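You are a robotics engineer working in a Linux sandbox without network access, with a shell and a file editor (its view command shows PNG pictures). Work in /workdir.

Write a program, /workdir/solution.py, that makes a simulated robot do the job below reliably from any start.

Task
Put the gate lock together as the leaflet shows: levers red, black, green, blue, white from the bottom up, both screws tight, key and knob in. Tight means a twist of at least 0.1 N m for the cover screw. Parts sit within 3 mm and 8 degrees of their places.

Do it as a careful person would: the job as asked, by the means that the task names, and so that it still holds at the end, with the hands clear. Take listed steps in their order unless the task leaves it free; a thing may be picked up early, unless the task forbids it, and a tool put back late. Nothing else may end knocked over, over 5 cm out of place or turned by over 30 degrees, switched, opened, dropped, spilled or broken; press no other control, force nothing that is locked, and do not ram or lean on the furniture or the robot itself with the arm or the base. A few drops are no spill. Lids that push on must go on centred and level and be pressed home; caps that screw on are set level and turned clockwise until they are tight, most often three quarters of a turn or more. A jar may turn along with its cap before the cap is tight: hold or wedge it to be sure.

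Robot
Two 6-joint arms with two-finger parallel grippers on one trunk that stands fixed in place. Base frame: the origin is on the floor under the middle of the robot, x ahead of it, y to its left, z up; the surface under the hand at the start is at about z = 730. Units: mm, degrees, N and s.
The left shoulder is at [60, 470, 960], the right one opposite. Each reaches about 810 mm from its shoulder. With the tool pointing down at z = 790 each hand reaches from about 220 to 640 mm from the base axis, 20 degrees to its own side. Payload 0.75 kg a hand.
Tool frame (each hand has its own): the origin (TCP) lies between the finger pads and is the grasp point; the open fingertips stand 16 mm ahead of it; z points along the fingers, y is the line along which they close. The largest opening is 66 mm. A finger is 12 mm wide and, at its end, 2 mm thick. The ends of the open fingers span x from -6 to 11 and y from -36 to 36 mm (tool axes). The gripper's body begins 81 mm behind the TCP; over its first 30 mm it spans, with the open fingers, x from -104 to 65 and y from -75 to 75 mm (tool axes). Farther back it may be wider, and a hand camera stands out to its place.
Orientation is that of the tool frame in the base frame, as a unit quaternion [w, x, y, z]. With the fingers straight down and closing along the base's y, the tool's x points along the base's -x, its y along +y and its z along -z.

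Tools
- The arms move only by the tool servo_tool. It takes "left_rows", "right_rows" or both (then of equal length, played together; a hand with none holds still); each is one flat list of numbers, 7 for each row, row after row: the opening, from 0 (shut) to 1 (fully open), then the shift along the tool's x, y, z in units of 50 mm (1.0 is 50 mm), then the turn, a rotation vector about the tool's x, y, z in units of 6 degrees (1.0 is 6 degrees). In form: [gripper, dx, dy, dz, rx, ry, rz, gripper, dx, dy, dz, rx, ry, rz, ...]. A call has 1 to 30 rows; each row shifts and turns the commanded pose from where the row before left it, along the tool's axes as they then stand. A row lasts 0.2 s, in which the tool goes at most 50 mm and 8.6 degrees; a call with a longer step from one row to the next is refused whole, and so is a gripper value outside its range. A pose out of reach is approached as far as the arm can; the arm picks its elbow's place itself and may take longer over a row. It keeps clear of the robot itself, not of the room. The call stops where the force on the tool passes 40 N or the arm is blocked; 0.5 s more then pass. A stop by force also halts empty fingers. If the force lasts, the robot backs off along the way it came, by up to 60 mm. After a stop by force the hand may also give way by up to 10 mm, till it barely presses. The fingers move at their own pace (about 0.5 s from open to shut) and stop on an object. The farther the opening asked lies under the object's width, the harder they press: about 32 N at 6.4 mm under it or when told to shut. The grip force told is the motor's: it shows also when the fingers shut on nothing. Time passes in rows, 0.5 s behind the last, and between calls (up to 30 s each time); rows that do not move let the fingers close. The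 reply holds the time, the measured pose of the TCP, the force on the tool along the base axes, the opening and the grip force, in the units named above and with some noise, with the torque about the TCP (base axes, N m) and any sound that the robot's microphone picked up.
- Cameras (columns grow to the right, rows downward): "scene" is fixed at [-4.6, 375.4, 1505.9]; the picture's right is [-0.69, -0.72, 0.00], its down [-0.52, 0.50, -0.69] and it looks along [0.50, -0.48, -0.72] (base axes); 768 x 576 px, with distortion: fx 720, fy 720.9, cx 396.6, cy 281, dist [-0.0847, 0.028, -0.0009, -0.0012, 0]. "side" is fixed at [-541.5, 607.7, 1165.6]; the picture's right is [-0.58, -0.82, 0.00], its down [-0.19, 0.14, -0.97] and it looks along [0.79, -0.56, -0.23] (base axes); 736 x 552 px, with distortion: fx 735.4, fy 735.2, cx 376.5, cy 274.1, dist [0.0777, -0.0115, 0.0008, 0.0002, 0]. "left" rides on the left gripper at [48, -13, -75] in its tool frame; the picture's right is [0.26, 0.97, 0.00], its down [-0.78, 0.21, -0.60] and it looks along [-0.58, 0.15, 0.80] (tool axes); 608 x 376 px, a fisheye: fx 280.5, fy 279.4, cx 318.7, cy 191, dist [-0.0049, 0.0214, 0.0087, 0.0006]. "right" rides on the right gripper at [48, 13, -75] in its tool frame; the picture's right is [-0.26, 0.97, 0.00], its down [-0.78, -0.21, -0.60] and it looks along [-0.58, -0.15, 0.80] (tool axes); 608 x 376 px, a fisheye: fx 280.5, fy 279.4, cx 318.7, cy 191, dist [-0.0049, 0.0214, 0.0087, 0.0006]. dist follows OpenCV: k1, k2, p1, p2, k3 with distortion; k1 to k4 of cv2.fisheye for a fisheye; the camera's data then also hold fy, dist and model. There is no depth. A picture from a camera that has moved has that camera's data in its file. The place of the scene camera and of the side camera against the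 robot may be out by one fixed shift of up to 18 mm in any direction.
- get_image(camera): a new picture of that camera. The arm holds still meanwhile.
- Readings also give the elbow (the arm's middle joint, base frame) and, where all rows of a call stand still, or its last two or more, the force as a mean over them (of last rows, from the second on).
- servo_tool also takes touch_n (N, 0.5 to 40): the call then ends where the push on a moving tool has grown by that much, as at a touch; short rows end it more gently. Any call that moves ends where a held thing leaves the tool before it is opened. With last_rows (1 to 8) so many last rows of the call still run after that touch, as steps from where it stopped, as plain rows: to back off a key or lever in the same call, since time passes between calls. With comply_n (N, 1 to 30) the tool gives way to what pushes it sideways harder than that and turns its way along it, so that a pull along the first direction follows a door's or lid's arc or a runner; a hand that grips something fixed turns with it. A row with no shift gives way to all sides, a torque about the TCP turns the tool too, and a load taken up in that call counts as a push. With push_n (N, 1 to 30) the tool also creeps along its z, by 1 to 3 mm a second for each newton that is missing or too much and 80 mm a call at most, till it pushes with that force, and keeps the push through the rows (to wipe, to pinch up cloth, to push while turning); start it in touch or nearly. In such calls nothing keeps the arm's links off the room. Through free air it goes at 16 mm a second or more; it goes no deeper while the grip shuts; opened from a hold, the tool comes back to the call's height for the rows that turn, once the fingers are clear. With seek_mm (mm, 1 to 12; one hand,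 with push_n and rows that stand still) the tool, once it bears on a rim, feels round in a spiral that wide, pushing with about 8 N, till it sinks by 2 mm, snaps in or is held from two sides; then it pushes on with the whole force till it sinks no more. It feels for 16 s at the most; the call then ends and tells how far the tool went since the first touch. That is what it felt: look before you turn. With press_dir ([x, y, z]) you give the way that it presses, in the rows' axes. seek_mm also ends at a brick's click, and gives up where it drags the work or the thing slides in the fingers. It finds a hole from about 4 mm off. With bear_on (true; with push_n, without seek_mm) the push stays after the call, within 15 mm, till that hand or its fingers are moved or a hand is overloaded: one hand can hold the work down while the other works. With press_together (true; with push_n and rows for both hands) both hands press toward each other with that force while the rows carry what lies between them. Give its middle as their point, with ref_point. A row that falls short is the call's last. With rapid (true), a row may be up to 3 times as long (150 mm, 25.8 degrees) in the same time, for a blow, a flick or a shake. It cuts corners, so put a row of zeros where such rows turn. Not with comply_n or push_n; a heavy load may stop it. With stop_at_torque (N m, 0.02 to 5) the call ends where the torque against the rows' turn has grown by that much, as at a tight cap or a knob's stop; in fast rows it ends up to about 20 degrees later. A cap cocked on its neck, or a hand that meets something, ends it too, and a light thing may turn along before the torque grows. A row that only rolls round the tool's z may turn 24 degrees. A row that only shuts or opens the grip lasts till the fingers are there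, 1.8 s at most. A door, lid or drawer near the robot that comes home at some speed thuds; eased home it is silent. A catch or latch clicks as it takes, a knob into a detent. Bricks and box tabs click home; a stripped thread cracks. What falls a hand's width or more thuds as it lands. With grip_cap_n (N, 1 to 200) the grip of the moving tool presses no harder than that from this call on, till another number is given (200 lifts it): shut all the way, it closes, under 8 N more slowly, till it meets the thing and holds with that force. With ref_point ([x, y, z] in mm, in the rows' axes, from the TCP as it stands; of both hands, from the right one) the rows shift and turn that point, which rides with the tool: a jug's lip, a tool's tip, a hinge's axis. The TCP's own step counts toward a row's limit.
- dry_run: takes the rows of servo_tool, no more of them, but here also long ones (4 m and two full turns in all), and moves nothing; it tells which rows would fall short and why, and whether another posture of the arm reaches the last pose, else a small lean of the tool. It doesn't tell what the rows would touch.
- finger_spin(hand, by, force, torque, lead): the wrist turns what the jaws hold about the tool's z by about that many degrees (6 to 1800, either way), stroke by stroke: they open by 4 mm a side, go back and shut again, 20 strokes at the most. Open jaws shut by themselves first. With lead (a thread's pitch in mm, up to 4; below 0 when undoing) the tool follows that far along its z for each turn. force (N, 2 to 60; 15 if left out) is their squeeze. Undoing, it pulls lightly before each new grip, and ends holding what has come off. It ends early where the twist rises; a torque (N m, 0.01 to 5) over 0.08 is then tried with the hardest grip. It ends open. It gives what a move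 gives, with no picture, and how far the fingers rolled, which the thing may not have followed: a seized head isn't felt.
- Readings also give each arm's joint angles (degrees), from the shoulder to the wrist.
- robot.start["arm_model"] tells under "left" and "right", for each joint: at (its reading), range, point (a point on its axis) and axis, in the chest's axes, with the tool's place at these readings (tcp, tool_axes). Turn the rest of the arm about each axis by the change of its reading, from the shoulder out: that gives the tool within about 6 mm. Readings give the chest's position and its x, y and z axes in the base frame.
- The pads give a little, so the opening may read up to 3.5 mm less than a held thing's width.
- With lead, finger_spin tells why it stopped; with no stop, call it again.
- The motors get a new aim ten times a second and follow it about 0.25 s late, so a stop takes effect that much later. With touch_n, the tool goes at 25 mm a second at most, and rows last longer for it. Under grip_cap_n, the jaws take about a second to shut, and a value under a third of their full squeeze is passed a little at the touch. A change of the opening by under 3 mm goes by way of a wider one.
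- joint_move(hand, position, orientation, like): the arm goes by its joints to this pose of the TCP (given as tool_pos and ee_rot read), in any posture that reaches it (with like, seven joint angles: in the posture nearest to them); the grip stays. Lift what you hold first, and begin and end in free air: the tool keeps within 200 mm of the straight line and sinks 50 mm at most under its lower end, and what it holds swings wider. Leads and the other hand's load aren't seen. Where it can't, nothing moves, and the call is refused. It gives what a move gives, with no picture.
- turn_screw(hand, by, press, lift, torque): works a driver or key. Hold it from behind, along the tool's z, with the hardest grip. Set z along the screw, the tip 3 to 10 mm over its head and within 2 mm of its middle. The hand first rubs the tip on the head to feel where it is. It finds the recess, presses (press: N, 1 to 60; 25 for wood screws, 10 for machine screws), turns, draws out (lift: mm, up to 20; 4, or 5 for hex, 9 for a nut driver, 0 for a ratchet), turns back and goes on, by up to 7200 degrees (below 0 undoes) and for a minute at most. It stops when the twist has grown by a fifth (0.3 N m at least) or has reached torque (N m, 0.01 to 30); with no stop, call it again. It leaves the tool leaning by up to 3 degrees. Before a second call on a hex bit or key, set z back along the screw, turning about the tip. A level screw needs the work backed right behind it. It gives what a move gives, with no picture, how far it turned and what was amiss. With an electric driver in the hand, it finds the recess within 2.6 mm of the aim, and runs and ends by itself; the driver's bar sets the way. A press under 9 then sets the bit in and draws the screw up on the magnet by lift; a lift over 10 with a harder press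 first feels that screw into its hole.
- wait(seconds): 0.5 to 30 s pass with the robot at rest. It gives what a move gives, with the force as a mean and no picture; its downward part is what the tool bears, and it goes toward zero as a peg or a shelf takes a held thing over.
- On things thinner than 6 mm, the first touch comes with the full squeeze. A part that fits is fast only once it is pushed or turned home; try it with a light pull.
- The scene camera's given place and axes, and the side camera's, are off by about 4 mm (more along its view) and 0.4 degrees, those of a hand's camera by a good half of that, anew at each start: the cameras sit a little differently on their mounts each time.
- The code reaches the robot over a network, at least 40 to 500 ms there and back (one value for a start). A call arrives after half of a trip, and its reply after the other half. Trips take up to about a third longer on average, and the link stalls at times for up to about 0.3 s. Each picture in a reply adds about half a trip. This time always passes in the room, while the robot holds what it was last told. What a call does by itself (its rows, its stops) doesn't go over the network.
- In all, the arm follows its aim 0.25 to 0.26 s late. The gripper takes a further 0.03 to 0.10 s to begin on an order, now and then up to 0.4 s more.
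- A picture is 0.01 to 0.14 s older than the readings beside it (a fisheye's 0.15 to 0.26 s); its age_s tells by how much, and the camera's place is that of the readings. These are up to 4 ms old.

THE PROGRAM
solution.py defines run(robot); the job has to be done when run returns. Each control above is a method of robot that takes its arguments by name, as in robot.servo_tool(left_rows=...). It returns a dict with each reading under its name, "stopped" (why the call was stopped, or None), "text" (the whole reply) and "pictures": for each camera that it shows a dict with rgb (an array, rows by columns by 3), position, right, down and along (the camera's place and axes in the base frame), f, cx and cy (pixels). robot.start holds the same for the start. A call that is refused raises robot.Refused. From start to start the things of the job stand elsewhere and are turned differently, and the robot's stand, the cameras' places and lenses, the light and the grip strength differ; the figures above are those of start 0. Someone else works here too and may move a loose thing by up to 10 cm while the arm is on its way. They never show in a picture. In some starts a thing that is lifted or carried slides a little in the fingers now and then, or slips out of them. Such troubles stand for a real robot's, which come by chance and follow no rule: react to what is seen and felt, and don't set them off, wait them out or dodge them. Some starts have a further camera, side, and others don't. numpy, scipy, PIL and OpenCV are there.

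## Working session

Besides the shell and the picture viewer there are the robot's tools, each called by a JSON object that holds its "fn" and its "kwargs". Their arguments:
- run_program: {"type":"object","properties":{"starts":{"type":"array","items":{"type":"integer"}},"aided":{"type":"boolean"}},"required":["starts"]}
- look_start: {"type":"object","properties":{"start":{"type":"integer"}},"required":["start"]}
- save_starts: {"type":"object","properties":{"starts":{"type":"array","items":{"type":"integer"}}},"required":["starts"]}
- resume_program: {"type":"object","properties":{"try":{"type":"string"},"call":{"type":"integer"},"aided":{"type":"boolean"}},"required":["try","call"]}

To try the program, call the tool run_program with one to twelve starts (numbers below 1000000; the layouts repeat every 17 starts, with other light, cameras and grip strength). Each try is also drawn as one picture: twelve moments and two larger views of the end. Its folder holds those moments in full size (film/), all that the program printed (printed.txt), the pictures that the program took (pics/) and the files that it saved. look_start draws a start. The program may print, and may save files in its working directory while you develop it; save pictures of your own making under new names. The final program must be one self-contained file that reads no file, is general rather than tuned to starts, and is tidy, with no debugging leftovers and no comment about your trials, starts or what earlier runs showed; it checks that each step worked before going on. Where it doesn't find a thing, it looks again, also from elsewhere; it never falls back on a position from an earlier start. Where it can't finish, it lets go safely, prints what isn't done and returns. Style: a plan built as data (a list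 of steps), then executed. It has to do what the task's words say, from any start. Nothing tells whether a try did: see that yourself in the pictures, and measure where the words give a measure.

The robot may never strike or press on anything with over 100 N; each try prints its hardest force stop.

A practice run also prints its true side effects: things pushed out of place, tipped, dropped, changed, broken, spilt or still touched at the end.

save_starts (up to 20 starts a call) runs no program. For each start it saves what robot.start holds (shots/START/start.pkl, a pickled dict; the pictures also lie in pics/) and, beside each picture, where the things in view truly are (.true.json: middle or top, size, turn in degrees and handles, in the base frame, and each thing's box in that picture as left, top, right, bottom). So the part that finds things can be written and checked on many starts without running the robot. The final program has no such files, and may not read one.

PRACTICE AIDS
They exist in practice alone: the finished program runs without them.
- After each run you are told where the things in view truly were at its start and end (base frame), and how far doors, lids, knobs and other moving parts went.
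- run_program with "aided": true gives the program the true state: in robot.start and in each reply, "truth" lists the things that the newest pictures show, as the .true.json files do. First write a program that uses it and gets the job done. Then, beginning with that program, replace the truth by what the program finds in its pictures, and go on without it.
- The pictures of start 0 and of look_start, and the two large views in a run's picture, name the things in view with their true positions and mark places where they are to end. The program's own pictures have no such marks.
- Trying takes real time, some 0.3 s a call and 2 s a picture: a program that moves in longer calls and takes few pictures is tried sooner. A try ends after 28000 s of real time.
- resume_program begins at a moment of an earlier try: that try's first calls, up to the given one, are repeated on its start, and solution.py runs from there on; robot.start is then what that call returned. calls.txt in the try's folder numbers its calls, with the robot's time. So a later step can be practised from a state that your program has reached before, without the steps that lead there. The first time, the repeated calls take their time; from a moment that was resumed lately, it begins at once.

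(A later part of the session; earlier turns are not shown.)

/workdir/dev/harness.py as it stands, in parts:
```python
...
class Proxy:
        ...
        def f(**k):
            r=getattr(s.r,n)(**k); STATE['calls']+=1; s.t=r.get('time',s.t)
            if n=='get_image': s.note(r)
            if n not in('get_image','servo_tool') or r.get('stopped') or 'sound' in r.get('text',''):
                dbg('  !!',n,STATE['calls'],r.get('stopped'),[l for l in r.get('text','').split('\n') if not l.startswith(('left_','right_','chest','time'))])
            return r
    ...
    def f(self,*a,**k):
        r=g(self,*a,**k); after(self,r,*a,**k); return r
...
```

```bash
cd /workdir; cat src/55_calibration.py src/60_parts.py src/70_scene.py src/75_routes.py
```

```text
# ---------------------------------------------------------------- calibration

UNEXPLAINED = np.array([0.3, 0.3, 0.3, 0.2, 0.2, 0.2])   # what the arm's model leaves over, at the tool


def seat_camera(arm, pictures):
    """Find where the camera sits on the hand, from the fingers in its pictures."""
    fingers, shifts = finger_pair(pictures[0].width), []
    for picture in pictures:
        guess = Guess(fingers, picture.tool, picture.pose, (2, 2, 3, 0.2, 0.2, 0.2), behind_fingers=False)
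        fit = guess.refine([picture], reaches=(16, 12, 8, 5, 3, 2, 2))
        shifts.append((fit.score, untwist(inv(fit.pose) @ picture.pose @ inv(arm.given_mount))))
    best = max(score for score, _ in shifts)
    arm.mount = twist(np.median([x for score, x in shifts if score > 0.85 * best], 0)) @ arm.given_mount


@dataclass(eq=False)
class Landmark:
    """A thing while it lies level at a known height and isn't moved."""
    pose: np.ndarray


class Calibration:
    """Least squares over all sightings of landmarks, for the arms' errors and the landmarks' places."""

    def __init__(self, arms):
        self.arms, self.sightings = list(arms), []
        self.covariance = np.diag(np.tile(ERROR_SIGMA, len(self.arms)) ** 2)

    def columns(self, arm):
        return np.arange(len(ERROR_SIGMA)) + self.arms.index(arm) * len(ERROR_SIGMA)

    def doubt(self, picture, pose):
        """How far off a thing at this pose may seem in the picture, in its own axes."""
        slopes = adjoint(inv(pose)) @ picture.arm.error_twists(picture.q)
        columns = self.columns(picture.arm)
        return np.sqrt(np.diag(slopes @ self.covariance[np.ix_(columns, columns)] @ slopes.T)
                       + adjoint(inv(pose) @ picture.tool) ** 2 @ UNEXPLAINED**2)

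    def add(self, picture, landmark, fit):
        seen, information = inv(picture.tool) @ fit.pose, fit.information / 4
        carry = adjoint(seen)
        slack = carry.T @ np.diag(UNEXPLAINED**-2) @ carry
        weight = information - information @ np.linalg.solve(information + slack, information)
        self.sightings.append((picture.arm, picture.q, landmark, seen, weight))

    def solve(self, rounds=2):
        landmarks = list(dict.fromkeys(sighting[2] for sighting in self.sightings))
        count, level = len(self.covariance), [0, 1, 5]
        prior = np.r_[np.tile(ERROR_SIGMA, len(self.arms)) ** -2, np.full(3 * len(landmarks), 1e-4)]
        for _ in range(rounds):
            errors = np.concatenate([arm.errors for arm in self.arms] + [np.zeros(3 * len(landmarks))])
            rows = []
            for arm, q, landmark, seen, weight in self.sightings:
                back = inv(landmark.pose)
                rows.append((np.r_[self.columns(arm), count + 3 * landmarks.index(landmark) + np.arange(3)],
                             np.c_[adjoint(back) @ arm.error_twists(q), -np.eye(6)[:, level]],
                             untwist(back @ arm.true_pose(q) @ seen), weight))
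            step = None
            for _ in range(4):
                normal, gradient = np.diag(prior), prior * errors
                for columns, slopes, misfit, weight in rows:
                    left = np.zeros(6) if step is None else misfit + slopes @ step[columns]
                    weighted = slopes.T @ weight / (1 + left @ weight @ left / 12)
                    normal[np.ix_(columns, columns)] += weighted @ slopes
                    gradient[columns] += weighted @ misfit
                step = -np.linalg.solve(normal, gradient)
            for arm in self.arms:
                arm.errors = arm.errors + step[self.columns(arm)]
            for landmark, (x, y, yaw) in zip(landmarks, step[count:].reshape(-1, 3)):
                landmark.pose = landmark.pose @ shift(x, y) @ turn("z", yaw)
        self.covariance = np.linalg.inv(normal)[:count, :count]


# ---------------------------------------------------------------- parts and how to hold them

FINGERTIP = shift(3.8, 0, 16)      # the middle of the fingers' end edges, in the tool's axes
ANY_TURN = tuple(range(0, 360, 15))


@dataclass(eq=False)
class Grasp:
    pose: np.ndarray    # of the tool, in the part's axes
    width: float
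    cost: float


def grasps(point, width, azimuths=(0, 180), leans=(-20, -10, 0, 10, 20, 28, 35, 42, 50), floor=0.0, best=5):
    """Fingertips at a point of the part; at azimuth 0 they close along its y and lean toward its x."""
    x, y, z = point
    return [Grasp(shift(x, y, max(z, floor + 5 * abs(math.sin(math.radians(lean))))) @ turn("z", azimuth)
                  @ turn("y", -lean) @ DOWN @ inv(FINGERTIP), width, (abs(lean - best) / 20) ** 3)
            for azimuth in azimuths for lean in leans]


@dataclass(eq=False)
class Thing:
    name: str
    shape: Shape
    grasps: list = field(default_factory=list)
    turns: tuple = (0,)             # turns about its z that leave it the same
    heights: tuple = (0,)           # over the table, where it may stand at the start
    mass: float = 0.0
    centre: tuple = (0, 0, 0)       # of its mass
    holder: object = None           # the arm or the thing that carries it
    local: np.ndarray = None        # its pose on the holder, else in the base frame
    landmark: Landmark = None

    @property
    def pose(self):
        return self.local if self.holder is None else self.holder.pose @ self.local

    def payload(self, in_hand):
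        return self.mass, apply(in_hand, self.centre)

    def put(self, pose, holder=None):
        self.holder = holder
        self.local = pose if holder is None else inv(holder.pose) @ pose


LEVERS = {"red": (5.9, -2), "black": (1.4, -7), "green": (4.4, -4), "blue": (2.8, -8), "white": (7.3, -3)}


def lock_parts():
    return [
        Thing("case", CASE),
        Thing("cover", COVER, grasps((-18, 32, 4.5), 32, (210, 30), floor=3.4), heights=(14,), mass=0.45),
        Thing("bolt", BOLT, grasps((31, 0, 15), 25.4)),
        Thing("latch", LATCH, grasps((37, 0, 17), 17.5)),
        *(Thing(colour + " lever", lever(*form), grasps((12, 0, -1), 30, floor=-0.8), heights=(14,))
          for colour, form in LEVERS.items()),
        Thing("knob", KNOB, grasps((0, 0, 54), 46, range(0, 90, 15), best=20), (0, 90, 180, 270), (0, 6)),
        Thing("key", KEY, grasps((0, 0, 78), 6, (90, 270)), heights=(6,)),
        Thing("follower", FOLLOWER, grasps((0, 0, 19), 20.4, range(0, 360, 15))),
        Thing("ring", RING, grasps((0, 0, 4), 18.4, (0,), floor=1.5), ANY_TURN),
        *(Thing(name, SCREW, grasps((0, 0, 20), 11, (0,)), ANY_TURN) for name in ("first screw", "second screw"))]


@functools.cache
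def hand_points(width):
    """Points on the fingers and the gripper's body, for clearances."""
    tip, root = finger_pieces(1)[0][0][::-1]
    outline = [np.r_[ring, (ring + np.roll(ring, 1, 0))[1::2] / 2] for ring in (tip, root)]
    finger = np.concatenate([outline[0] + (outline[1] - outline[0]) * d / 73
                             for d in (0, 3, 6, 9, 12, 16, 20, 25, 31, 38, 48, 60, 73)]) + (0, width / 2, 0)
    body = [(x, y, z) for x in (-104, -60, -20, 20, 65) for y in (-75, -38, 0, 38, 75) for z in (-81, -115)]
    camera = [(x, y, -62) for x in (35, 70) for y in (-30, 0, 30)]
    return np.r_[finger, finger * (1, -1, 1), body, camera]


# ---------------------------------------------------------------- the scene

SEEN = 0.42     # the least share of its edges that must show for a thing to count as seen


class Scene:
    """Where everything is, as far as the pictures have shown."""

    def __init__(self, arms):
        self.arms = arms
        self.calibration = Calibration(arms)
        self.things = {thing.name: thing for thing in lock_parts()}

    def solids(self, *but):
        return [(thing.shape, thing.pose) for thing in self.things.values()
                if thing.local is not None and thing not in but]

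    @staticmethod
    def clearance(points, solids, least):
        """The distance of the points from the solids, where it is less than the least so far."""
        for shape, pose in solids:
            local = apply(inv(pose), points)
            near = local[np.linalg.norm(local - shape.middle, axis=1) < shape.radius + max(least, 0)]
            if len(near):
                least = min(least, shape.distance(near).min())
        return least

    def measure(self, thing, picture, slack):
        """Fit a thing that may be off by slack, or return None."""
        sigma = np.hypot(self.calibration.doubt(picture, thing.pose), slack)
        fit = Guess(thing.shape, thing.pose, thing.pose, sigma, self.solids(thing)).search([picture])
        return fit if fit.score > SEEN and fit.support > 40 else None

    def see(self, thing, picture, slack=(2, 2, 0.3, 0.3, 0.3, 2)):
        """Take a resting thing's pose from a picture, and improve the calibration with it."""
        fit = self.measure(thing, picture, slack)
        if fit is None:
            return False
        seen = inv(picture.tool) @ fit.pose
        if thing.landmark is not None:
            if np.linalg.norm((fit.pose - thing.landmark.pose)[:2, 3]) > 3:
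                thing.landmark = Landmark(level(fit.pose, thing.landmark.pose[2, 3]))
            self.calibration.add(picture, thing.landmark, fit)
            self.calibration.solve(1)
            picture.update()
        thing.put(picture.tool @ seen, thing.holder)
        return True

    def see_held(self, thing, picture):
        """Find how a part lies between the fingers; it may have slid or swung."""
        fits = [Guess(thing.shape, thing.pose, picture.tool @ FINGERTIP, sigma, self.solids(thing)).search([picture])
                for sigma in ((1, 0.4, 1, 1, 2, 1), (4, 0.5, 4, 2, 10, 2))]
        fit = fits[1] if fits[1].score > fits[0].score + 0.04 else fits[0]
        if fit.score > SEEN:
            thing.put(fit.pose, picture.arm)
        return fit.score > SEEN


# ---------------------------------------------------------------- choosing hands, grasps and ways

HOVER = 40          # how far above its grasp a hand looks at a part
RELEASE = 5         # how much wider than the part the fingers open inside the case


@dataclass
class Move:
    """One hand takes a part by a grasp and brings it to a pose."""
    arm: Arm
    grasp: Grasp
    start: np.ndarray
    goal: np.ndarray
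    cost: float
    final: bool = True


class Planner:
    def __init__(self, scene):
        self.scene = scene

    def pose_cost(self, arm, tool, width, solids):
        """How awkward a hand's pose is; infinite where it is out of reach or has no room."""
        if np.linalg.norm(wrist_reach(arm.hand, tool)) > UPPER_ARM + FOREARM + 10:
            return math.inf
        qs = np.array([arm.joints(raised(tool, by)) for by in (0, HOVER)])
        margin = min((qs - JOINT_LOW).min(), (JOINT_HIGH - qs).min())
        if margin < 3:
            return math.inf
        points = apply(raised(tool, 1.5), hand_points(width + RELEASE))
        room = self.scene.clearance(points, solids, 10) if points[:, 2].min() > TABLE else 0
        return math.inf if room < 0.3 else 8 / margin + 2 / room + (qs[0, 5] / 150) ** 2

    def holds(self, thing, pose, choices=None):
        """For each hand and grasp that can hold a part at a pose: the cost, and the best of its equal poses."""
        solids, found = self.scene.solids(thing), {}
        poses = [pose @ turn("z", degrees) for degrees in thing.turns]
        for arm, grasp in choices or itertools.product(self.scene.arms, thing.grasps):
            costs = [self.pose_cost(arm, pose @ grasp.pose, grasp.width, solids) for pose in poses]
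            if min(costs) < math.inf:
                found[arm, grasp] = min(costs) + grasp.cost / 2, poses[int(np.argmin(costs))]
        return dict(sorted(found.items(), key=lambda item: item[1][0]))

    @staticmethod
    def join(starts, goals):
        moves = [Move(*key, start, goals[key][1], cost + goals[key][0])
                 for key, (cost, start) in starts.items() if key in goals]
        return min(moves, key=lambda move: move.cost, default=None)

    def free_spots(self, thing):
        """Level poses of a part on the bare table, roomy ones between the arms first."""
        solids, spots = self.scene.solids(thing), []
        outline = thing.shape.points[::max(1, len(thing.shape.points) // 40)] * (1, 1, 0)
        for x, y, yaw in itertools.product(range(280, 580, 30), range(-270, 271, 30),
                                           range(0, 360 // len(thing.turns), 45)):
            pose = shift(x, y, TABLE) @ turn("z", yaw) @ shift(*-thing.shape.middle[:2])
            room = self.scene.clearance(apply(pose, outline) + 8 * UP, solids, 45)
            if room > 18:
                spots.append((math.hypot(x - 360, 1.5 * y) - 4 * room, pose))
        return [pose for _, pose in sorted(spots, key=lambda spot: spot[0])]

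    def next_move(self, thing, goal):
        """The move to the goal, or to a spot from which the part can be taken up in a better way."""
        starts, goals = self.holds(thing, thing.pose), self.holds(thing, goal)
        best = self.join(starts, goals)
        if not starts or not goals or best and best.cost < 8:
            return best
        least = best.cost - 4 if best else math.inf
        for count, spot in enumerate(self.free_spots(thing)):
            if best and count > 60:
                break
            first = self.join(starts, self.holds(thing, spot, list(starts)[:5]))
            second = first and self.join(self.holds(thing, spot, list(goals)[:5]), goals)
            if second and first.cost + second.cost < least:
                best, least = first, first.cost + second.cost
                best.final = False
        return best

    def route(self, arm, goal):
        """Joint angles that lead up, across and down to the goal, clear of everything."""
        points = hand_points(arm.width)[::3]
        if arm.held is not None:
            points = np.r_[points, apply(arm.held.local, arm.held.shape.points[::12])]
        solids, ends = self.scene.solids(arm.held), (arm.pose, goal)
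        lows = [apply(pose, points)[:, 2].min() for pose in ends]
        for height in range(50, 200, 15):
            tops = [raised(pose, max(0, TABLE + height - low)) for pose, low in zip(ends, lows)]
            across = np.linspace(*(arm.joints(pose) for pose in tops), 14)
            if all(self.scene.clearance(apply(arm.true_pose(q), points), solids, 15) > 14 for q in across):
                break
        up, down = ([arm.joints(raised(pose, by)) for by in np.arange(0, top[2, 3] - pose[2, 3], 30)]
                    for pose, top in zip(ends, tops))
        return up[1:] + [across[0], across[-1]] + down[::-1]

    def peek(self, arm, pose, base):
        """A pose beside the given one, no heavier to hold, from which the base shows past the part in the hand."""
        def showing(tool):
            camera, points = tool @ arm.mount, apply(base.pose, base.shape.points[::4])
            x, y, z = apply(inv(camera), points).T
            seen = (np.abs(x) < 1.4 * z) & (np.abs(y) < 0.75 * z)
            for shape, place in [(arm.held.shape, tool @ arm.held.local), *finger_shadows(tool, arm.width)]:
                seen &= ~shape.hides(apply(inv(place), camera[:3, 3]), apply(inv(place), points))
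            return seen.sum()

        heaviest = max(LIFTING_LIMIT, arm.load(pose, arm.lag.payload) - 0.03)
        poses = [shift(x, y) @ pose for x, y in circle(0, 0, 110, 16)]
        return max((pose for pose in poses if joint_margin(arm.hand, pose) > 3
                    and arm.load(pose, arm.lag.payload) < heaviest), key=showing)
```

```bash
cd /workdir; cat src/80_skills.py src/90_plan.py dev/harness.py dev/x3.py build.py dev/vf.py
```

```text
# ---------------------------------------------------------------- skills

PARKING = {"left": shift(330, 440, 930) @ DOWN, "right": shift(330, -500, 930) @ DOWN}


class Setback(Exception):
    """A step didn't work this time."""


class Hands:
    """Looking, picking and placing, each checked."""

    def __init__(self, robot):
        self.robot = robot
        self.arms = {hand: Arm(robot, hand) for hand in SHOULDERS}
        self.scene = Scene(list(self.arms.values()))
        self.planner = Planner(self.scene)

    def check(self, stopped):
        if stopped:
            raise Setback(stopped)

    def park(self, arm):
        if np.linalg.norm(arm.offset_to(PARKING[arm.hand])) > 60:
            self.check(arm.follow(self.planner.route(arm, PARKING[arm.hand])))

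    def travel(self, arm, goal):
        for other in self.scene.arms:
            if other is not arm:
                self.park(other)
        self.check(arm.follow(self.planner.route(arm, goal), rest=1))

    def approach(self, arm, goal, heights):
        """Come down through free air in steps, each making up for what the one before left."""
        for height in heights:
            self.check(arm.line(raised(goal, height)))

    def lower(self, arm, goal, force=3, **options):
        """Creep down to the goal's height. Returns how far above it something held the hand up."""
        left = -arm.offset_to(goal)[2]
        while left > 0.7:
            self.check(arm.press(force, left, **options))
            left, before = -arm.offset_to(goal)[2], left
            if before - left < 1 or options:
                break
        return left

    def lift(self, arm, height):
        self.check(arm.line(raised(arm.pose, 4), raised(arm.pose, height), pace=20, rest=1))

    def reach_for(self, thing, move):
        """Bring the open fingers around a part."""
        arm, grasp = move.arm, move.grasp
        thing.put(move.start, thing.holder)
        arm.opening = min(grasp.width + (RELEASE if thing.holder else 10), OPENING)
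        self.travel(arm, raised(thing.pose @ grasp.pose, HOVER))
        if not self.scene.see(thing, arm.look(), (3, 3, 0.5, 0.5, 0.5, 3)):
            raise Setback(f"the {thing.name} isn't where it was")
        goal = thing.pose @ grasp.pose
        self.approach(arm, goal, (26, 14, 5))
        for _ in range(3):
            self.check(arm.line(goal))
            if arm.offset_to(goal)[2] > -0.8:
                return
        if arm.offset_to(goal)[2] < -2:
            self.lift(arm, HOVER)
            raise Setback(f"something holds the fingers off the {thing.name}")

    def pick(self, thing, move):
        arm, grasp = move.arm, move.grasp
        self.reach_for(thing, move)
        arm.grip(0)
        if not -4.5 < arm.width - grasp.width < 2:
            arm.grip(grasp.width + RELEASE)
            self.lift(arm, HOVER)
            raise Setback(f"the fingers missed the {thing.name}")
        thing.holder, thing.local = arm, squared_up(inv(arm.pose) @ thing.pose, grasp)
        thing.landmark = None
        arm.hold(thing)
        self.lift(arm, 45)
        self.look_at_held(arm)

    def look_at_held(self, arm):
        picture = arm.look()
        if not self.scene.see_held(arm.held, picture):
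            raise Setback(f"the {arm.held.name} doesn't show between the fingers")
        return picture

    def let_go(self, arm, width, pose, holder=None):
        thing = arm.held
        arm.grip(width + RELEASE)
        thing.put(pose, holder)
        arm.hold(None)
        self.lift(arm, HOVER)

    def put_down(self, thing, move):
        """Set a part on the table, to take it up anew."""
        arm = move.arm
        self.travel(arm, raised(move.goal @ inv(thing.local), 25))
        self.look_at_held(arm)
        goal = move.goal @ inv(thing.local)
        self.approach(arm, goal, (14, 6))
        if self.lower(arm, goal) > 4:
            raise Setback(f"something lies where the {thing.name} was to be set down")
        self.let_go(arm, move.grasp.width, level(thing.pose, TABLE))

    def insert(self, thing, move, step):
        arm, base = move.arm, self.scene.things[step.base]
        seat = inv(base.pose) @ raised(move.goal, -step.drop)

        def seated():
            return base.pose @ seat @ inv(thing.local)

        def aim():
            if not self.scene.see(base, self.look_at_held(arm)):
                raise Setback(f"the {base.name} isn't where it was")

        if step.hides_base:
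            self.travel(arm, self.planner.peek(arm, raised(seated(), step.entry + 30), base))
            aim()
        self.travel(arm, raised(seated(), step.entry + 24))
        for _ in range(4):
            if not step.hides_base:
                aim()
            self.approach(arm, seated(), (step.entry + 17, step.entry + 11))
            if step.hides_base:
                self.scene.see(base, self.look_at_held(arm), (0.7, 0.7, 0.1, 0.1, 0.1, 0.2))
            else:
                aim()
            for height in (8, 5.5, 3):
                self.approach(arm, seated(), [step.entry + height])
                if np.linalg.norm(arm.offset_to(seated())[:2]) < 0.5:
                    break
            goal = raised(seated(), step.drop)
            left = self.lower(arm, goal)
            if left > 2 and step.seek:
                self.lower(arm, goal, 4, seek_mm=step.seek)
                left = self.lower(arm, goal)
            if left <= 2:
                self.let_go(arm, move.grasp.width, base.pose @ seat, base)
                return
            self.lift(arm, step.entry + 24 - step.drop - left)
        raise Setback(f"the {thing.name} won't go in")


def squared_up(local, grasp):
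    """A part's pose in the hand once the closing fingers have centred it."""
    x, _, z, _, swing, _ = untwist(inv(FINGERTIP) @ local @ grasp.pose @ FINGERTIP)
    return FINGERTIP @ twist(np.array([x, 0, z, 0, swing, 0])) @ inv(grasp.pose @ FINGERTIP)


# ---------------------------------------------------------------- the plan

@dataclass
class Insert:
    """Set a part into its seat, given in the axes of the case or the cover."""
    part: str
    base: str
    seat: np.ndarray
    entry: float                # how far above the seat it first meets what guides it
    drop: float = 0.0           # how far above the seat it is let go
    seek: float = 0.0           # how widely it may feel for its hole
    hides_base: bool = False

    def run(self, hands):
        thing, base = (hands.scene.things[name] for name in (self.part, self.base))
        while True:
            move = hands.planner.next_move(thing, raised(base.pose @ self.seat, self.drop))
            if move is None:
                raise Setback("no way")
            hands.pick(thing, move)
            if move.final:
                break
            hands.put_down(thing, move)
        hands.insert(thing, move, self)
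        picture = move.arm.look()
        if not self.hides_base:
            hands.scene.see(base, picture)
        hands.scene.see(thing, picture, (1, 1, 1, 1, 1, 2))


PLAN = [
    Insert("bolt", "case", shift(30, -2, 4), 33),
    Insert("ring", "case", shift(2, -36, 4), 23, drop=5, seek=3),
    *(Insert(colour + " lever", "case", shift(-40, -2, 7.5 + k * LEVER_THICKNESS) @ turn("z", 1),
             29.5 - k * LEVER_THICKNESS, drop=1) for k, colour in enumerate(LEVERS)),
    Insert("latch", "case", shift(28.8, 44.8, 4), 25, drop=9),
    Insert("follower", "case", shift(-18, 32, 4), 11, seek=3),
    Insert("cover", "case", shift(0, 0, 29), 8, seek=3, hides_base=True),
    Insert("first screw", "cover", shift(-68, 43, -3), 5.6, seek=3),
    Insert("second screw", "cover", shift(66, -43, -3), 5.6, seek=3),
    Insert("key", "cover", shift(2, -36, -16), 18.6, seek=3),
    Insert("knob", "cover", shift(-18, 32, -19.3), 32, seek=3),
]
import pickle, sys, types, time, os, io, traceback
np.set_printoptions(precision=2,suppress=True,linewidth=200)
LOG=[]; STATE={'calls':0}
_m=types.ModuleType('solmod'); sys.modules['solmod']=_m
for _k,_v in list(globals().items()):
    if isinstance(_v,type) and _v.__module__==__name__:
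        _v.__module__='solmod'; setattr(_m,_k,_v)
class Proxy:
    def __init__(s,r): s.r=r; s.start=r.start; s.Refused=r.Refused; s.truth={}; s.note(r.start); s.t=r.start.get('time',0)
    def note(s,r):
        t=r.get('truth')
        if t is None: return
        s.last=t['things'] if isinstance(t,dict) else t
        for x in s.last:
            k=x['name']
            if k=='cover screw': k=next(n for n in ('cover screw','cover screw2','x') if n=='x' or n not in s.truth or np.linalg.norm(np.array(s.truth[n]['centre'])-x['centre'])<5)
            s.truth[k]=x
    def __getattr__(s,n):
        def f(**k):
            r=getattr(s.r,n)(**k); STATE['calls']+=1; s.t=r.get('time',s.t)
            if n=='get_image': s.note(r)
            if n not in('get_image','servo_tool') or r.get('stopped') or 'sound' in r.get('text',''):
                dbg('  !!',n,STATE['calls'],r.get('stopped'),[l for l in r.get('text','').split('\n') if not l.startswith(('left_','right_','chest','time'))])
            return r
        return f
DBG=open('dbg.txt','w')
def dbg(*a): print(*a,file=DBG,flush=True)
def shape_name(sh):
    for k,v in globals().items():
        if v is sh: return k
    return next((t.name for t in HANDS.scene.things.values() if t.shape is sh),'?')
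_search=Guess.search
def search(self,pictures,*a,**k):
    f=_search(self,pictures,*a,**k)
    if len(pictures)==1 and STATE.get('log'):
        p=pictures[0]; n=shape_name(self.shape)
        LOG.append(dict(call=STATE['calls'],name=n,rgb=p.rgb,pose=p.pose,tool=p.tool,width=p.width,hand=p.arm.hand,guess=self.pose,pivot=self.pivot,sigma=self.sigma,solids=[(shape_name(a),b) for a,b in self.solids],fit=f.pose,score=f.score))
        dbg(f'   #{len(LOG)-1} c{STATE["calls"]} {n} {f.score:.2f}/{f.support:.0f}',untwist(inv(self.pivot)@f.pose@inv(self.pose)@self.pivot))
    return f
Guess.search=search
def wrap(cls,name,after):
    g=getattr(cls,name)
    def f(self,*a,**k):
        r=g(self,*a,**k); after(self,r,*a,**k); return r
    setattr(cls,name,f)
#wrap(Hands,'close_in',lambda s,r,arm,goal:dbg('  close_in',-arm.offset_to(goal),untwist(inv(goal)@arm.pose)[3:]))
#wrap(Hands,'line_up',lambda s,r,arm,goal:dbg('  line_up',-arm.offset_to(goal)-2*arm.stride(goal),untwist(inv(goal)@arm.pose)[3:]))
wrap(Hands,'lower',lambda s,r,arm,goal,*a,**k:dbg('  lower',-arm.offset_to(goal),arm.force))
wrap(Hands,'approach',lambda s,r,arm,goal,hs:dbg('  approach',hs[-1],-arm.offset_to(raised(goal,hs[-1])),untwist(inv(goal)@arm.pose)[3:]))
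wrap(Hands,'reach_for',lambda s,r,t,m:dbg('  reach',-m.arm.offset_to(t.pose@m.grasp.pose)))
_press=Arm.press
def press(s,*a,**k):
    P=s.pose; r=_press(s,*a,**k); dbg('  press',a,k,-s.offset_to(P),s.force,[l for l in s.reply['text'].split('\n') if not l.startswith(('left_','right_','chest','left j','right j'))]); return r
Arm.press=press
wrap(Planner,'next_move',lambda s,m,t,g:dbg('  move',m and (m.arm.hand,round(angle(m.grasp.pose[:3,2],-UP)),round(m.cost,1),m.final,m.goal[:3,3])))
wrap(Arm,'grip',lambda s,r,o:dbg('  grip',s.hand,round(o,1),'->',s.width,s.reply[s.hand+'_finger_force']))
class Pk(pickle.Pickler):
    def persistent_id(s,o):
        if isinstance(o,Proxy): return 'robot'
class Upk(pickle.Unpickler):
    def persistent_load(s,i): return ROBOT
def checkpoint(k):
    b=io.BytesIO(); sc=HANDS.scene
    st=dict(calls=STATE['calls'],arms={h:{a:v for a,v in vars(x).items() if a not in('robot','held','reply')} for h,x in HANDS.arms.items()},
        things={n:(t.holder and getattr(t.holder,'name',None),t.local,t.landmark,isinstance(t.holder,Arm) and t.holder.hand) for n,t in sc.things.items()},
        sight=[(a.hand,*r) for a,*r in sc.calibration.sightings],cov=sc.calibration.covariance,extra={a:v for a,v in vars(sc).items() if a not in('arms','things','calibration','pictures')})
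    pickle.dump(st,open(f'ck{k}.pkl','wb'))
def restore(path):
    st=pickle.load(open(path,'rb')); sc=HANDS.scene; STATE['calls']=st['calls']
    for h,d in st['arms'].items(): vars(HANDS.arms[h]).update(d); HANDS.arms[h].hold(None)
    for n,(holder,local,lm,hand) in st['things'].items():
        if n not in sc.things: continue
        t=sc.things[n]; t.holder=HANDS.arms[hand] if hand else holder and sc.things[holder]; t.local=local; t.landmark=lm
        if hand: HANDS.arms[hand].hold(t)
    sc.calibration.sightings=[(HANDS.arms[h],*r) for h,*r in st['sight']]; sc.calibration.covariance=st['cov']; vars(sc).update(st['extra'])
def truth_poses(T):
    out={}
    M={'lock case':('case',(0,0)),'dead bolt':('bolt',(0,0)),'bevelled latch':('latch',(0,-6)),'brass ward ring':('ring',(0,0)),
       'brass follower':('follower',(-2.7,0)),'lock cover plate':('cover',(0,0)),'gate key':('key',(0,0)),'brass door knob':('knob',(0,0)),
       'cover screw':('first screw',(0,0)),'cover screw2':('second screw',(0,0))}
    for c in LEVERS: M[c+'-marked lock lever']=(c+' lever',(27.5,-LEVERS[c][0]/2))
    for k,(n,o) in M.items():
        if k in T:
            t=T[k]; z=t['foot_top_z'][0] if n!='cover' else t['centre'][2]-7
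            out[n]=shift(*t['centre'][:2],z)@turn('z',t['yaw'])@shift(-o[0],-o[1])
    return out
def begin(robot,resume=None):
    global HANDS,ROBOT
    ROBOT=Proxy(robot)
    if resume: ROBOT.start=pickle.load(open(os.path.dirname(resume)+'/start.pkl','rb'))
    pickle.dump(ROBOT.start,open('start.pkl','wb'))
    HANDS=Hands(ROBOT)
    if resume: restore(resume)
    return HANDS
def finish():
    pickle.dump(LOG,open('fits.pkl','wb')); print('cpu',round(time.process_time()))
CALLS=[]
_send=Arm.send
def send(self,aims,rest=0,**o):
    a0,q0,t0=self.aim.copy(),self.q.copy(),self.robot.t
    r=_send(self,aims,rest,**o)
    CALLS.append(dict(call=STATE['calls'],hand=self.hand,aim0=a0,q0=q0,aims=np.array(aims),rest=rest,q=self.q.copy(),t0=t0,t=self.robot.t,force=self.force,held=self.held and self.held.name,stopped=r,pose=self.pose,tag=STATE.get('tag'),lagstate=self.lag.state.copy(),direction=self.direction.copy(),torque=self.reply[self.hand+'_wrist_torque']))
    return r
Arm.send=send
_finish=finish
def finish(): pickle.dump(CALLS,open('calls.pkl','wb')); _finish()

def run(robot):
    try: main(robot)
    except Setback as e: print('setback',e)
    except Exception: print(traceback.format_exc())
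    finish()
RESUME=None; FIRST=0; LAST=10
VIEWS={'left':[(400,100,0,15),(450,160,30,15),(550,220,30,0),(350,330,0,15)],
       'right':[(300,-20,0,15),(500,-200,0,15),(500,-260,60,15),(500,-440,60,15),(300,-560,90,15)]}
def aided_survey(H):
    sc=H.scene; P=[Picture(a,H.robot.start['pictures'][h]) for h,a in H.arms.items()]
    a=H.arms['right']; a.follow([a.joints(shift(380,-330,960)@DOWN)])
    for h,a in H.arms.items():
        for x,y,yaw,lean in VIEWS[h]:
            a.follow([a.joints(shift(x,y,960)@turn('z',yaw)@turn('y',lean)@DOWN)],rest=1); P.append(a.look())
        seat_camera(a,[p for p in P if p.arm is a])
    for p in P: p.update()
    TP=truth_poses(H.robot.truth); cal=sc.calibration
    for n,p in TP.items():
        t=sc.things[n]; t.put(p)
        if n not in('cover','knob','key'): t.landmark=Landmark(p)
    names=['case']+[c+' lever' for c in LEVERS]+['bolt','latch']
    for n in names:
        t=sc.things[n]
        for p in P:
            lm=t.landmark; g=Guess(t.shape,lm.pose,lm.pose,np.hypot(cal.doubt(p,lm.pose),[1,1,.2,.2,.2,1]))
            if g.outline(p,np.zeros(6))[3].sum()<200: continue
            f=g.search([p])
            if f.score>0.5:
                cal.add(p,lm,f)
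                if n=='case':
                    cal.solve(1)
                    for q in P: q.update()
        cal.solve(1)
        for q in P: q.update()
    for n,t in sc.things.items():
        if n in names: t.put(t.landmark.pose)
        else:
            f=Guess(t.shape,t.pose,t.pose,(4,4,.3,.3,.3,1) if n!='cover' else (4,4,3,4,4,1)).search(P); t.put(f.pose); dbg(n,f.score,untwist(inv(TP[n])@f.pose))
            if t.landmark: t.landmark=Landmark(level(f.pose,t.landmark.pose[2,3]))
STEPS=None
def main(robot):
    H=begin(robot,RESUME)
    if not RESUME: aided_survey(H)
    STATE['log']=True
    for k in STEPS or range(FIRST,LAST):
        st=PLAN[k]; checkpoint(k); print(k,st.part,'call',STATE['calls'],'t',H.robot.t); dbg('STEP',k,st.part,STATE['calls'],H.robot.t)
        st.run(H); dbg('  seated',untwist(inv(H.scene.things[st.base].pose@st.seat)@H.scene.things[st.part].pose))
    checkpoint(99); print('end',STATE['calls'])
import sys,glob
src=''.join(open(f).read() for f in sorted(glob.glob('/workdir/src/*.py')))
open('/workdir/dev/lock.py','w').write(src)
if sys.argv[1:]==['final']: open('/workdir/solution.py','w').write(src)
elif sys.argv[1:]:
    extra=open('/workdir/dev/harness.py').read()+open(sys.argv[1]).read()+'\n'+'\n'.join(sys.argv[2:])+'\n'
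    open('/workdir/solution.py','w').write(src+'\n\n'+extra)
"""view logged fits: vf.py run ids [scale] [radius]"""
from util import *
import sys,lock
TH={t.name:t.shape for t in lock_parts()}
def shp(n): return getattr(lock,n,None) or TH.get(n)
class FA: 
    def __init__(s,e): s.q=np.zeros(6); s.width=e['width']; s.e=e; s.mount=inv(e['tool'])@e['pose']; s.hand=e['hand']
    def true_pose(s,q): return s.e['tool']
def pic(e): return Picture(FA(e),dict(rgb=e['rgb'],f=280.5,fy=279.4,cx=318.7,cy=191.,dist=np.array([-0.0049,0.0214,0.0087,0.0006])))
def fits(run): return pickle.load(open(sorted(glob.glob(f'/workdir/runs/{run}*/fits.pkl'))[-1],'rb'))
def show(e,scale=1,r=None,guess=False,plain=False):
    p=pic(e); im=cv2.resize(p.rgb,None,fx=scale,fy=scale,interpolation=cv2.INTER_CUBIC); sh=shp(e['name'])
    if p.rgb.mean()<200: im=(255*(im/255.)**0.7).astype(np.uint8)
    sol=[(shp(n),T) for n,T in e['solids'] if shp(n)]+p.fingers()
    for T,col in ([(e['guess'],(255,0,0))] if guess else [])+([] if plain else [(e['fit'],(0,255,0))]):
        for u in p.outline(sh,T,sol)[1]:
            x,y=np.round((u+.5)*scale-.5).astype(int); im[y:y+1+(scale>2),x:x+1+(scale>2)]=col
    if r:
        x,y=(np.clip(p.project(apply(e['fit'],sh.middle)),0,(607,375))*scale).astype(int); R=int(r*scale)
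        im=cv2.copyMakeBorder(im,R,R,R,R,cv2.BORDER_CONSTANT)[y:y+2*R,x:x+2*R].copy()
    cv2.putText(im,f"{e['name']} {e['score']:.2f}",(3,14),0,.5,(255,255,0),1); return im
if __name__=='__main__':
    L=fits(sys.argv[1]); ids=sys.argv[2].split(','); sc=float(sys.argv[3]) if len(sys.argv)>3 else 1; r=int(sys.argv[4]) if len(sys.argv)>4 else None
    ims=[show(L[int(i.strip('pg'))],sc,r,'g' in i,'p' in i) for i in ids]
    grid(ims,min(len(ims),max(1,1830//ims[0].shape[1])))
```

```bash
cd /workdir; cat runs/025_start1/dbg.txt | tail -40; cd dev; OMP_NUM_THREADS=1 python3 vf.py 025 10,10p 8 40
```

```text
STEP 9 cover 68 113.6
  move ('right', 0, np.float64(2.5), True, array([409.09, -64.95, 759.36]))
   #0 c71 COVER 0.69/949 [-0.35 -1.11 -0.64  0.11  0.23 -0.06]
  approach 5 [ 1.62 -0.03  0.02] [-0.19  0.09  0.26]
  reach [-0.07 -0.16 -0.75]
  grip right 0 -> 31.3 33.2
   #1 c78 COVER 0.62/807 [ 0.   -0.26  0.24 -0.32 -0.1   0.23]
   #2 c78 COVER 0.62/807 [ 0.   -0.27  0.22 -0.34 -0.1   0.23]
   #3 c80 COVER 0.53/685 [-0.17 -0.16 -0.13 -0.09  0.07  0.12]
   #4 c80 COVER 0.53/685 [-0.2  -0.17 -0.3  -0.22  0.11  0.17]
   #5 c80 CASE 0.78/862 [ 0.26 -1.64  0.31  0.36  0.21  0.01]
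  approach 19 [-0.29  0.74 -0.55] [ 0.17  0.02 -0.19]
   #6 c84 COVER 0.58/761 [ 0.35  0.14 -0.13 -0.14 -0.09 -0.14]
   #7 c84 COVER 0.58/758 [ 0.35  0.14 -0.14 -0.14 -0.09 -0.14]
   #8 c84 CASE 0.57/41 [-0.08  0.85 -0.06  0.05  0.04  0.13]
  approach 16 [0.82 2.18 1.49] [-0.16  0.08 -0.08]
  approach 13.5 [1.02 2.28 3.51] [-0.23  0.01 -0.12]
  approach 11 [-1.23 -1.12 -2.  ] [ 0.25 -0.1  -0.15]
  press (3, np.float64(8.997786376758881)) {} [ 0.41  0.56 -8.02] [ 1.2  0.9 -4.2] ['time: 140.3']
  press (3, np.float64(0.9787518335413097)) {} [ 0.1  -0.29 -0.5 ] [ 1.   0.7 -2.6] ['time: 141.2']
  lower [-0.73 -0.86  0.48] [ 1.   0.7 -2.6]
  grip right 37 -> 37.6 0.1
   #9 c92 COVER 0.64/832 [ 1.02 -1.17  0.41  0.06  0.05 -0.14]
  seated [ 1.02 -1.17  0.41  0.06  0.05 -0.14]
STEP 10 first screw 92 144.5
  move ('left', 10, np.float64(1.6), True, array([446.77,   4.35, 756.87]))
   #10 c95 SCREW 0.40/65 [-0.04  1.33 -0.22  0.18 -0.07 -0.28]
```

View /workdir/m1.png

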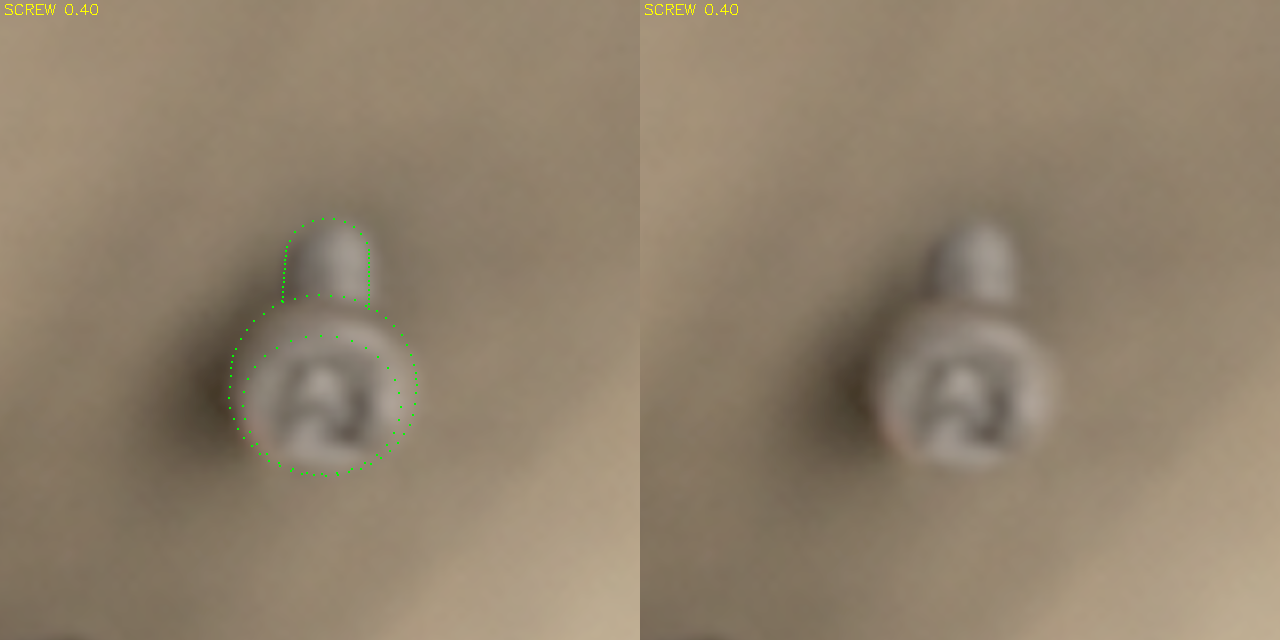

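View /workdir/start0/pics/000_scene.png

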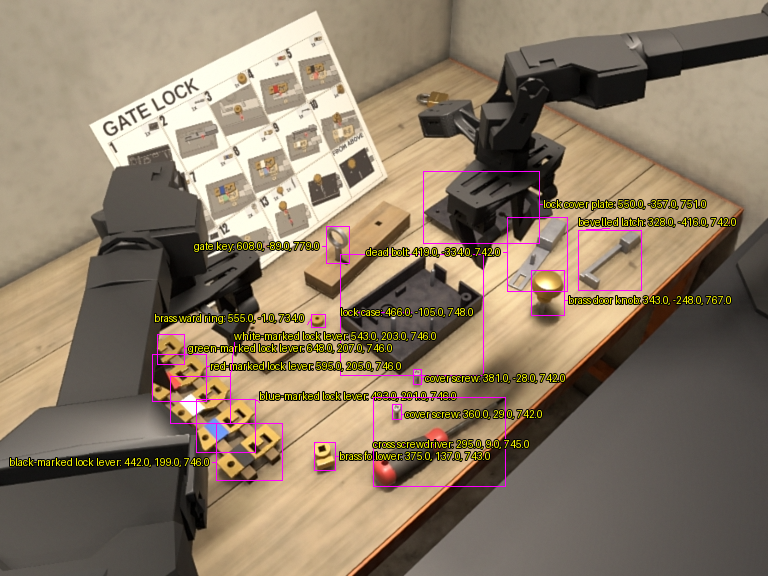

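```bash
cd /workdir; ls pics | head -50; ls runs/002_start0 runs/002_start0/pics runs/003_start0/pics | head -80; cat runs/025_start1/printed.txt
```

```text
runs/002_start0:
calls.txt
film
film.png
pics
printed.txt
solution.py

runs/002_start0/pics:
000_left.json
000_left.png
000_right.json
000_right.png
000_scene.json
000_scene.png
000_side.json
000_side.png
005_right.json
005_right.png
008_right.json
008_right.png
010_right.json
010_right.png
012_right.json
012_right.png
014_right.json
014_right.png
017_right.json
017_right.png
019_right.json
019_right.png
021_right.json
021_right.png
023_right.json
023_right.png
025_right.json
025_right.png
029_left.json
029_left.png
032_left.json
032_left.png
034_left.json
034_left.png
036_left.json
036_left.png
038_left.json
038_left.png
040_left.json
040_left.png

runs/003_start0/pics:
000_left.json
000_left.png
000_right.json
000_right.png
000_scene.json
000_scene.png
000_side.json
000_side.png
006_right.json
006_right.png
008_right.json
008_right.png
011_right.json
011_right.png
013_right.json
013_right.png
015_right.json
015_right.png
017_right.json
017_right.png
020_right.json
020_right.png
028_left.json
028_left.png
9 cover call 68 t 113.6
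10 first screw call 92 t 144.5
setback the first screw isn't where it was
cpu 3
```

```bash
cd /workdir/dev; cat util.py data.py; python3 - <<'E'
import glob,cv2,numpy as np
fs=sorted(glob.glob('/workdir/runs/002_start0/pics/0[0-4]*_right.png'))+sorted(glob.glob('/workdir/runs/003_start0/pics/0[0-4]*_right.png'))
ims=[cv2.putText(cv2.resize(cv2.imread(f),None,fx=.5,fy=.5),f[15:18]+f[-14:-10],(3,14),0,.5,(0,255,255),1) for f in fs]
while len(ims)%5: ims.append(ims[0]*0)
cv2.imwrite('/workdir/m1.png',np.vstack([np.hstack(ims[i:i+5]) for i in range(0,len(ims),5)]))
E
```

```text
from lock import *
from data import *
import time
np.set_printoptions(precision=2,suppress=True,linewidth=200)
LV={'red':(5.9,-2),'black':(1.4,-7),'green':(4.4,-4),'blue':(2.8,-8),'white':(7.3,-3)}
LVS={c:lever(*p) for c,p in LV.items()}
def truth_poses(T):
    out={}
    M={'lock case':('case',CASE,(0,0)),'dead bolt':('bolt',BOLT,(0,0)),'bevelled latch':('latch',LATCH,(0,-6)),'brass ward ring':('ring',RING,(0,0)),
       'brass follower':('follower',FOLLOWER,(-2.7,0)),'lock cover plate':('cover',COVER,(0,0)),'gate key':('key',KEY,(0,0)),'brass door knob':('knob',KNOB,(0,0)),
       'cover screw':('screw1',SCREW,(0,0)),'cover screw2':('screw2',SCREW,(0,0))}
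    for c in LV: M[c+'-marked lock lever']=(c,LVS[c],(27.5,-LV[c][0]/2))
    for k,(n,sh,o) in M.items():
        if k in T:
            t=T[k]; z=t['foot_top_z'][0] if n!='cover' else t['centre'][2]-7
            out[n]=(sh,shift(*t['centre'][:2],z)@turn('z',t['yaw'])@shift(-o[0],-o[1]))
    return out
class Rb: pass
def load(s):
    d=survey(s); rb=Rb(); rb.start=d['start']; A={h:Arm(rb,h) for h in SHOULDERS}
    P=[]
    for e in [dict(hand=h,data=rb.start['pictures'][h],width=rb.start[h+'_width']) for h in A]+d['log']:
        a=A[e['hand']]; a.q=inverse(a.hand,a.camera_pose(e['data'])@inv(a.given_mount)); a.width=e['width']; P.append(Picture(a,e['data']))
    return A,P,truth(d)
def draw(pic,items,scale=1,crop=None,fingers=True):
    im=cv2.resize(pic.rgb,None,fx=scale,fy=scale,interpolation=cv2.INTER_CUBIC)
    for k,it in enumerate(items):
        sh,T=it[:2]; col=it[2] if len(it)>2 else (0,255,0)
        for u in pic.outline(sh,T,pic.fingers() if fingers else [])[1]:
            x,y=np.round((u+.5)*scale-.5).astype(int); im[y:y+1+(scale>2),x:x+1+(scale>2)]=col
    if crop is not None:
        c,r=crop; x,y=(np.array(c)*scale).astype(int); r=int(r*scale)
        im=cv2.copyMakeBorder(im,r,r,r,r,cv2.BORDER_CONSTANT); x=int(np.clip(x,0,im.shape[1]-2*r)); y=int(np.clip(y,0,im.shape[0]-2*r)); im=im[y:y+2*r,x:x+2*r]
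    return im
def loadcal(s):
    A,P,T=load(s); C,L=pickle.load(open('/workdir/dev/cal.pkl','rb'))[s]; TP=truth_poses(T)
    for h,a in A.items(): a.errors,a.mount=C[h]
    for p in P: p.update()
    a=np.array([TP[n][1][:2,3] for n in L]); b=np.array([L[n][:2,3] for n in L])
    ca,cb=a.mean(0),b.mean(0); H=(a-ca).T@(b-cb); th=np.degrees(np.arctan2(H[0,1]-H[1,0],H[0,0]+H[1,1]))
    G=shift(*cb)@turn('z',th)@shift(*-ca)
    TP={n:(sh,L[n] if n in L else G@T0) for n,(sh,T0) in TP.items()}
    return A,P,T,TP,G
import pickle,glob,json,numpy as np,cv2
def survey(s):
    f=[g for g in sorted(glob.glob(f'/workdir/runs/01[1-4]_start{s}/log.pkl'))][-1]
    return pickle.load(open(f,'rb'))
def things(t): return t['things'] if isinstance(t,dict) else t
def truth(d):
    T={}
    for t in [d['start'].get('truth')]+[e['truth'] for e in d['log']]:
        if t is None: continue
        for x in things(t):
            k=x['name']
            if k=='cover screw':
                k=next((n for n in ('cover screw','cover screw2') if n not in T or np.linalg.norm(np.array(T[n]['centre'])-x['centre'])<5))
            T.setdefault(k,x)
    return T
def grid(ims,cols,name='/workdir/m1.png'):
    h=max(i.shape[0] for i in ims); w=max(i.shape[1] for i in ims); rows=-(-len(ims)//cols)
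    M=np.zeros((rows*h,cols*w,3),np.uint8)
    for k,i in enumerate(ims): M[k//cols*h:k//cols*h+i.shape[0],k%cols*w:k%cols*w+i.shape[1]]=i
    cv2.imwrite(name,M[...,::-1])
```

View /workdir/m1.png

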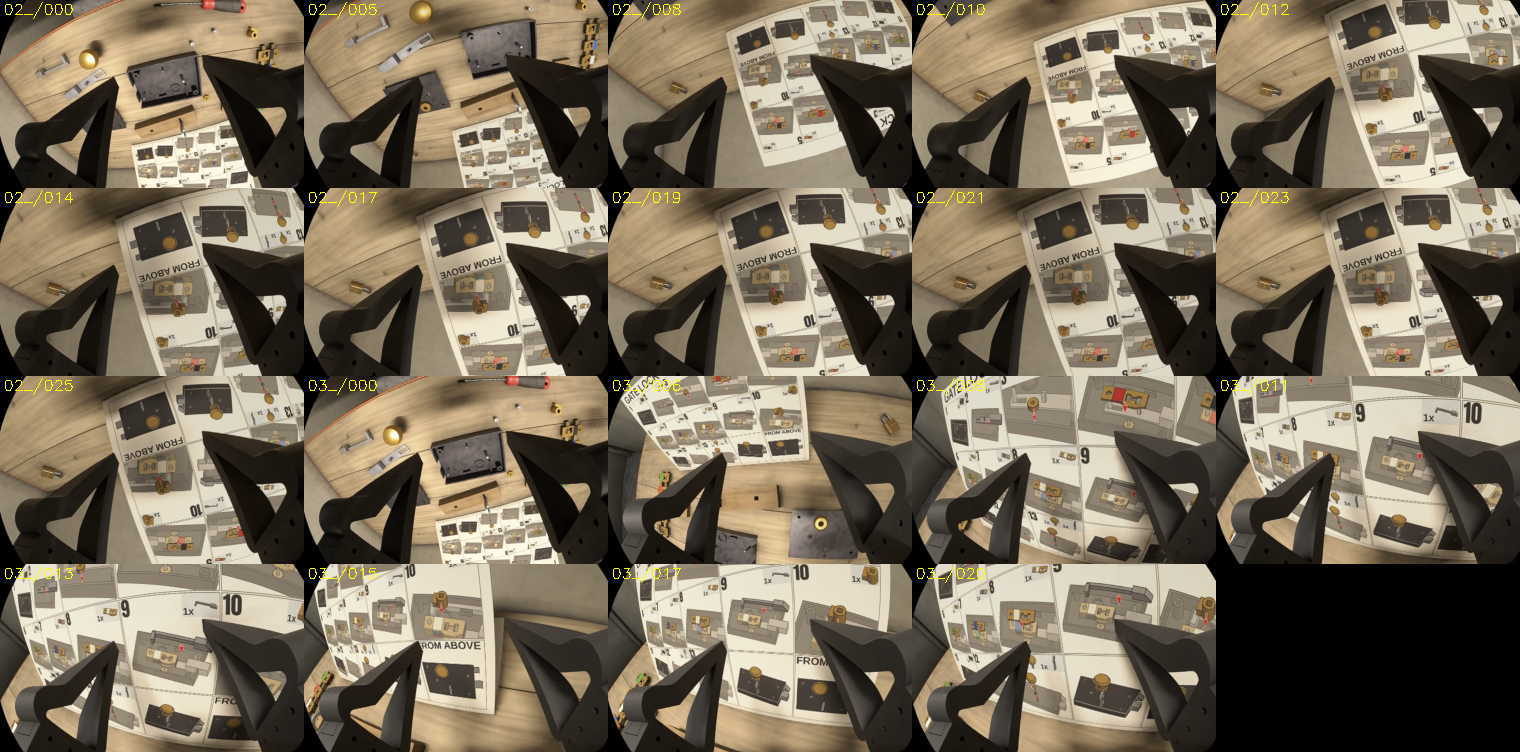

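```bash
cd /workdir/dev; python3 - <<'E'
import glob,cv2,numpy as np
fs=sorted(glob.glob('/workdir/runs/003_start0/pics/0[2-4]*_left.png'))
print(fs)
ims=[cv2.putText(cv2.imread(f),f[15:18]+f[-13:-9],(3,14),0,.5,(0,255,255),1) for f in fs][:6]
while len(ims)%3: ims.append(ims[0]*0)
cv2.imwrite('/workdir/m1.png',np.vstack([np.hstack(ims[i:i+3]) for i in range(0,len(ims),3)]))
E
```

```text
['/workdir/runs/003_start0/pics/028_left.png']
```

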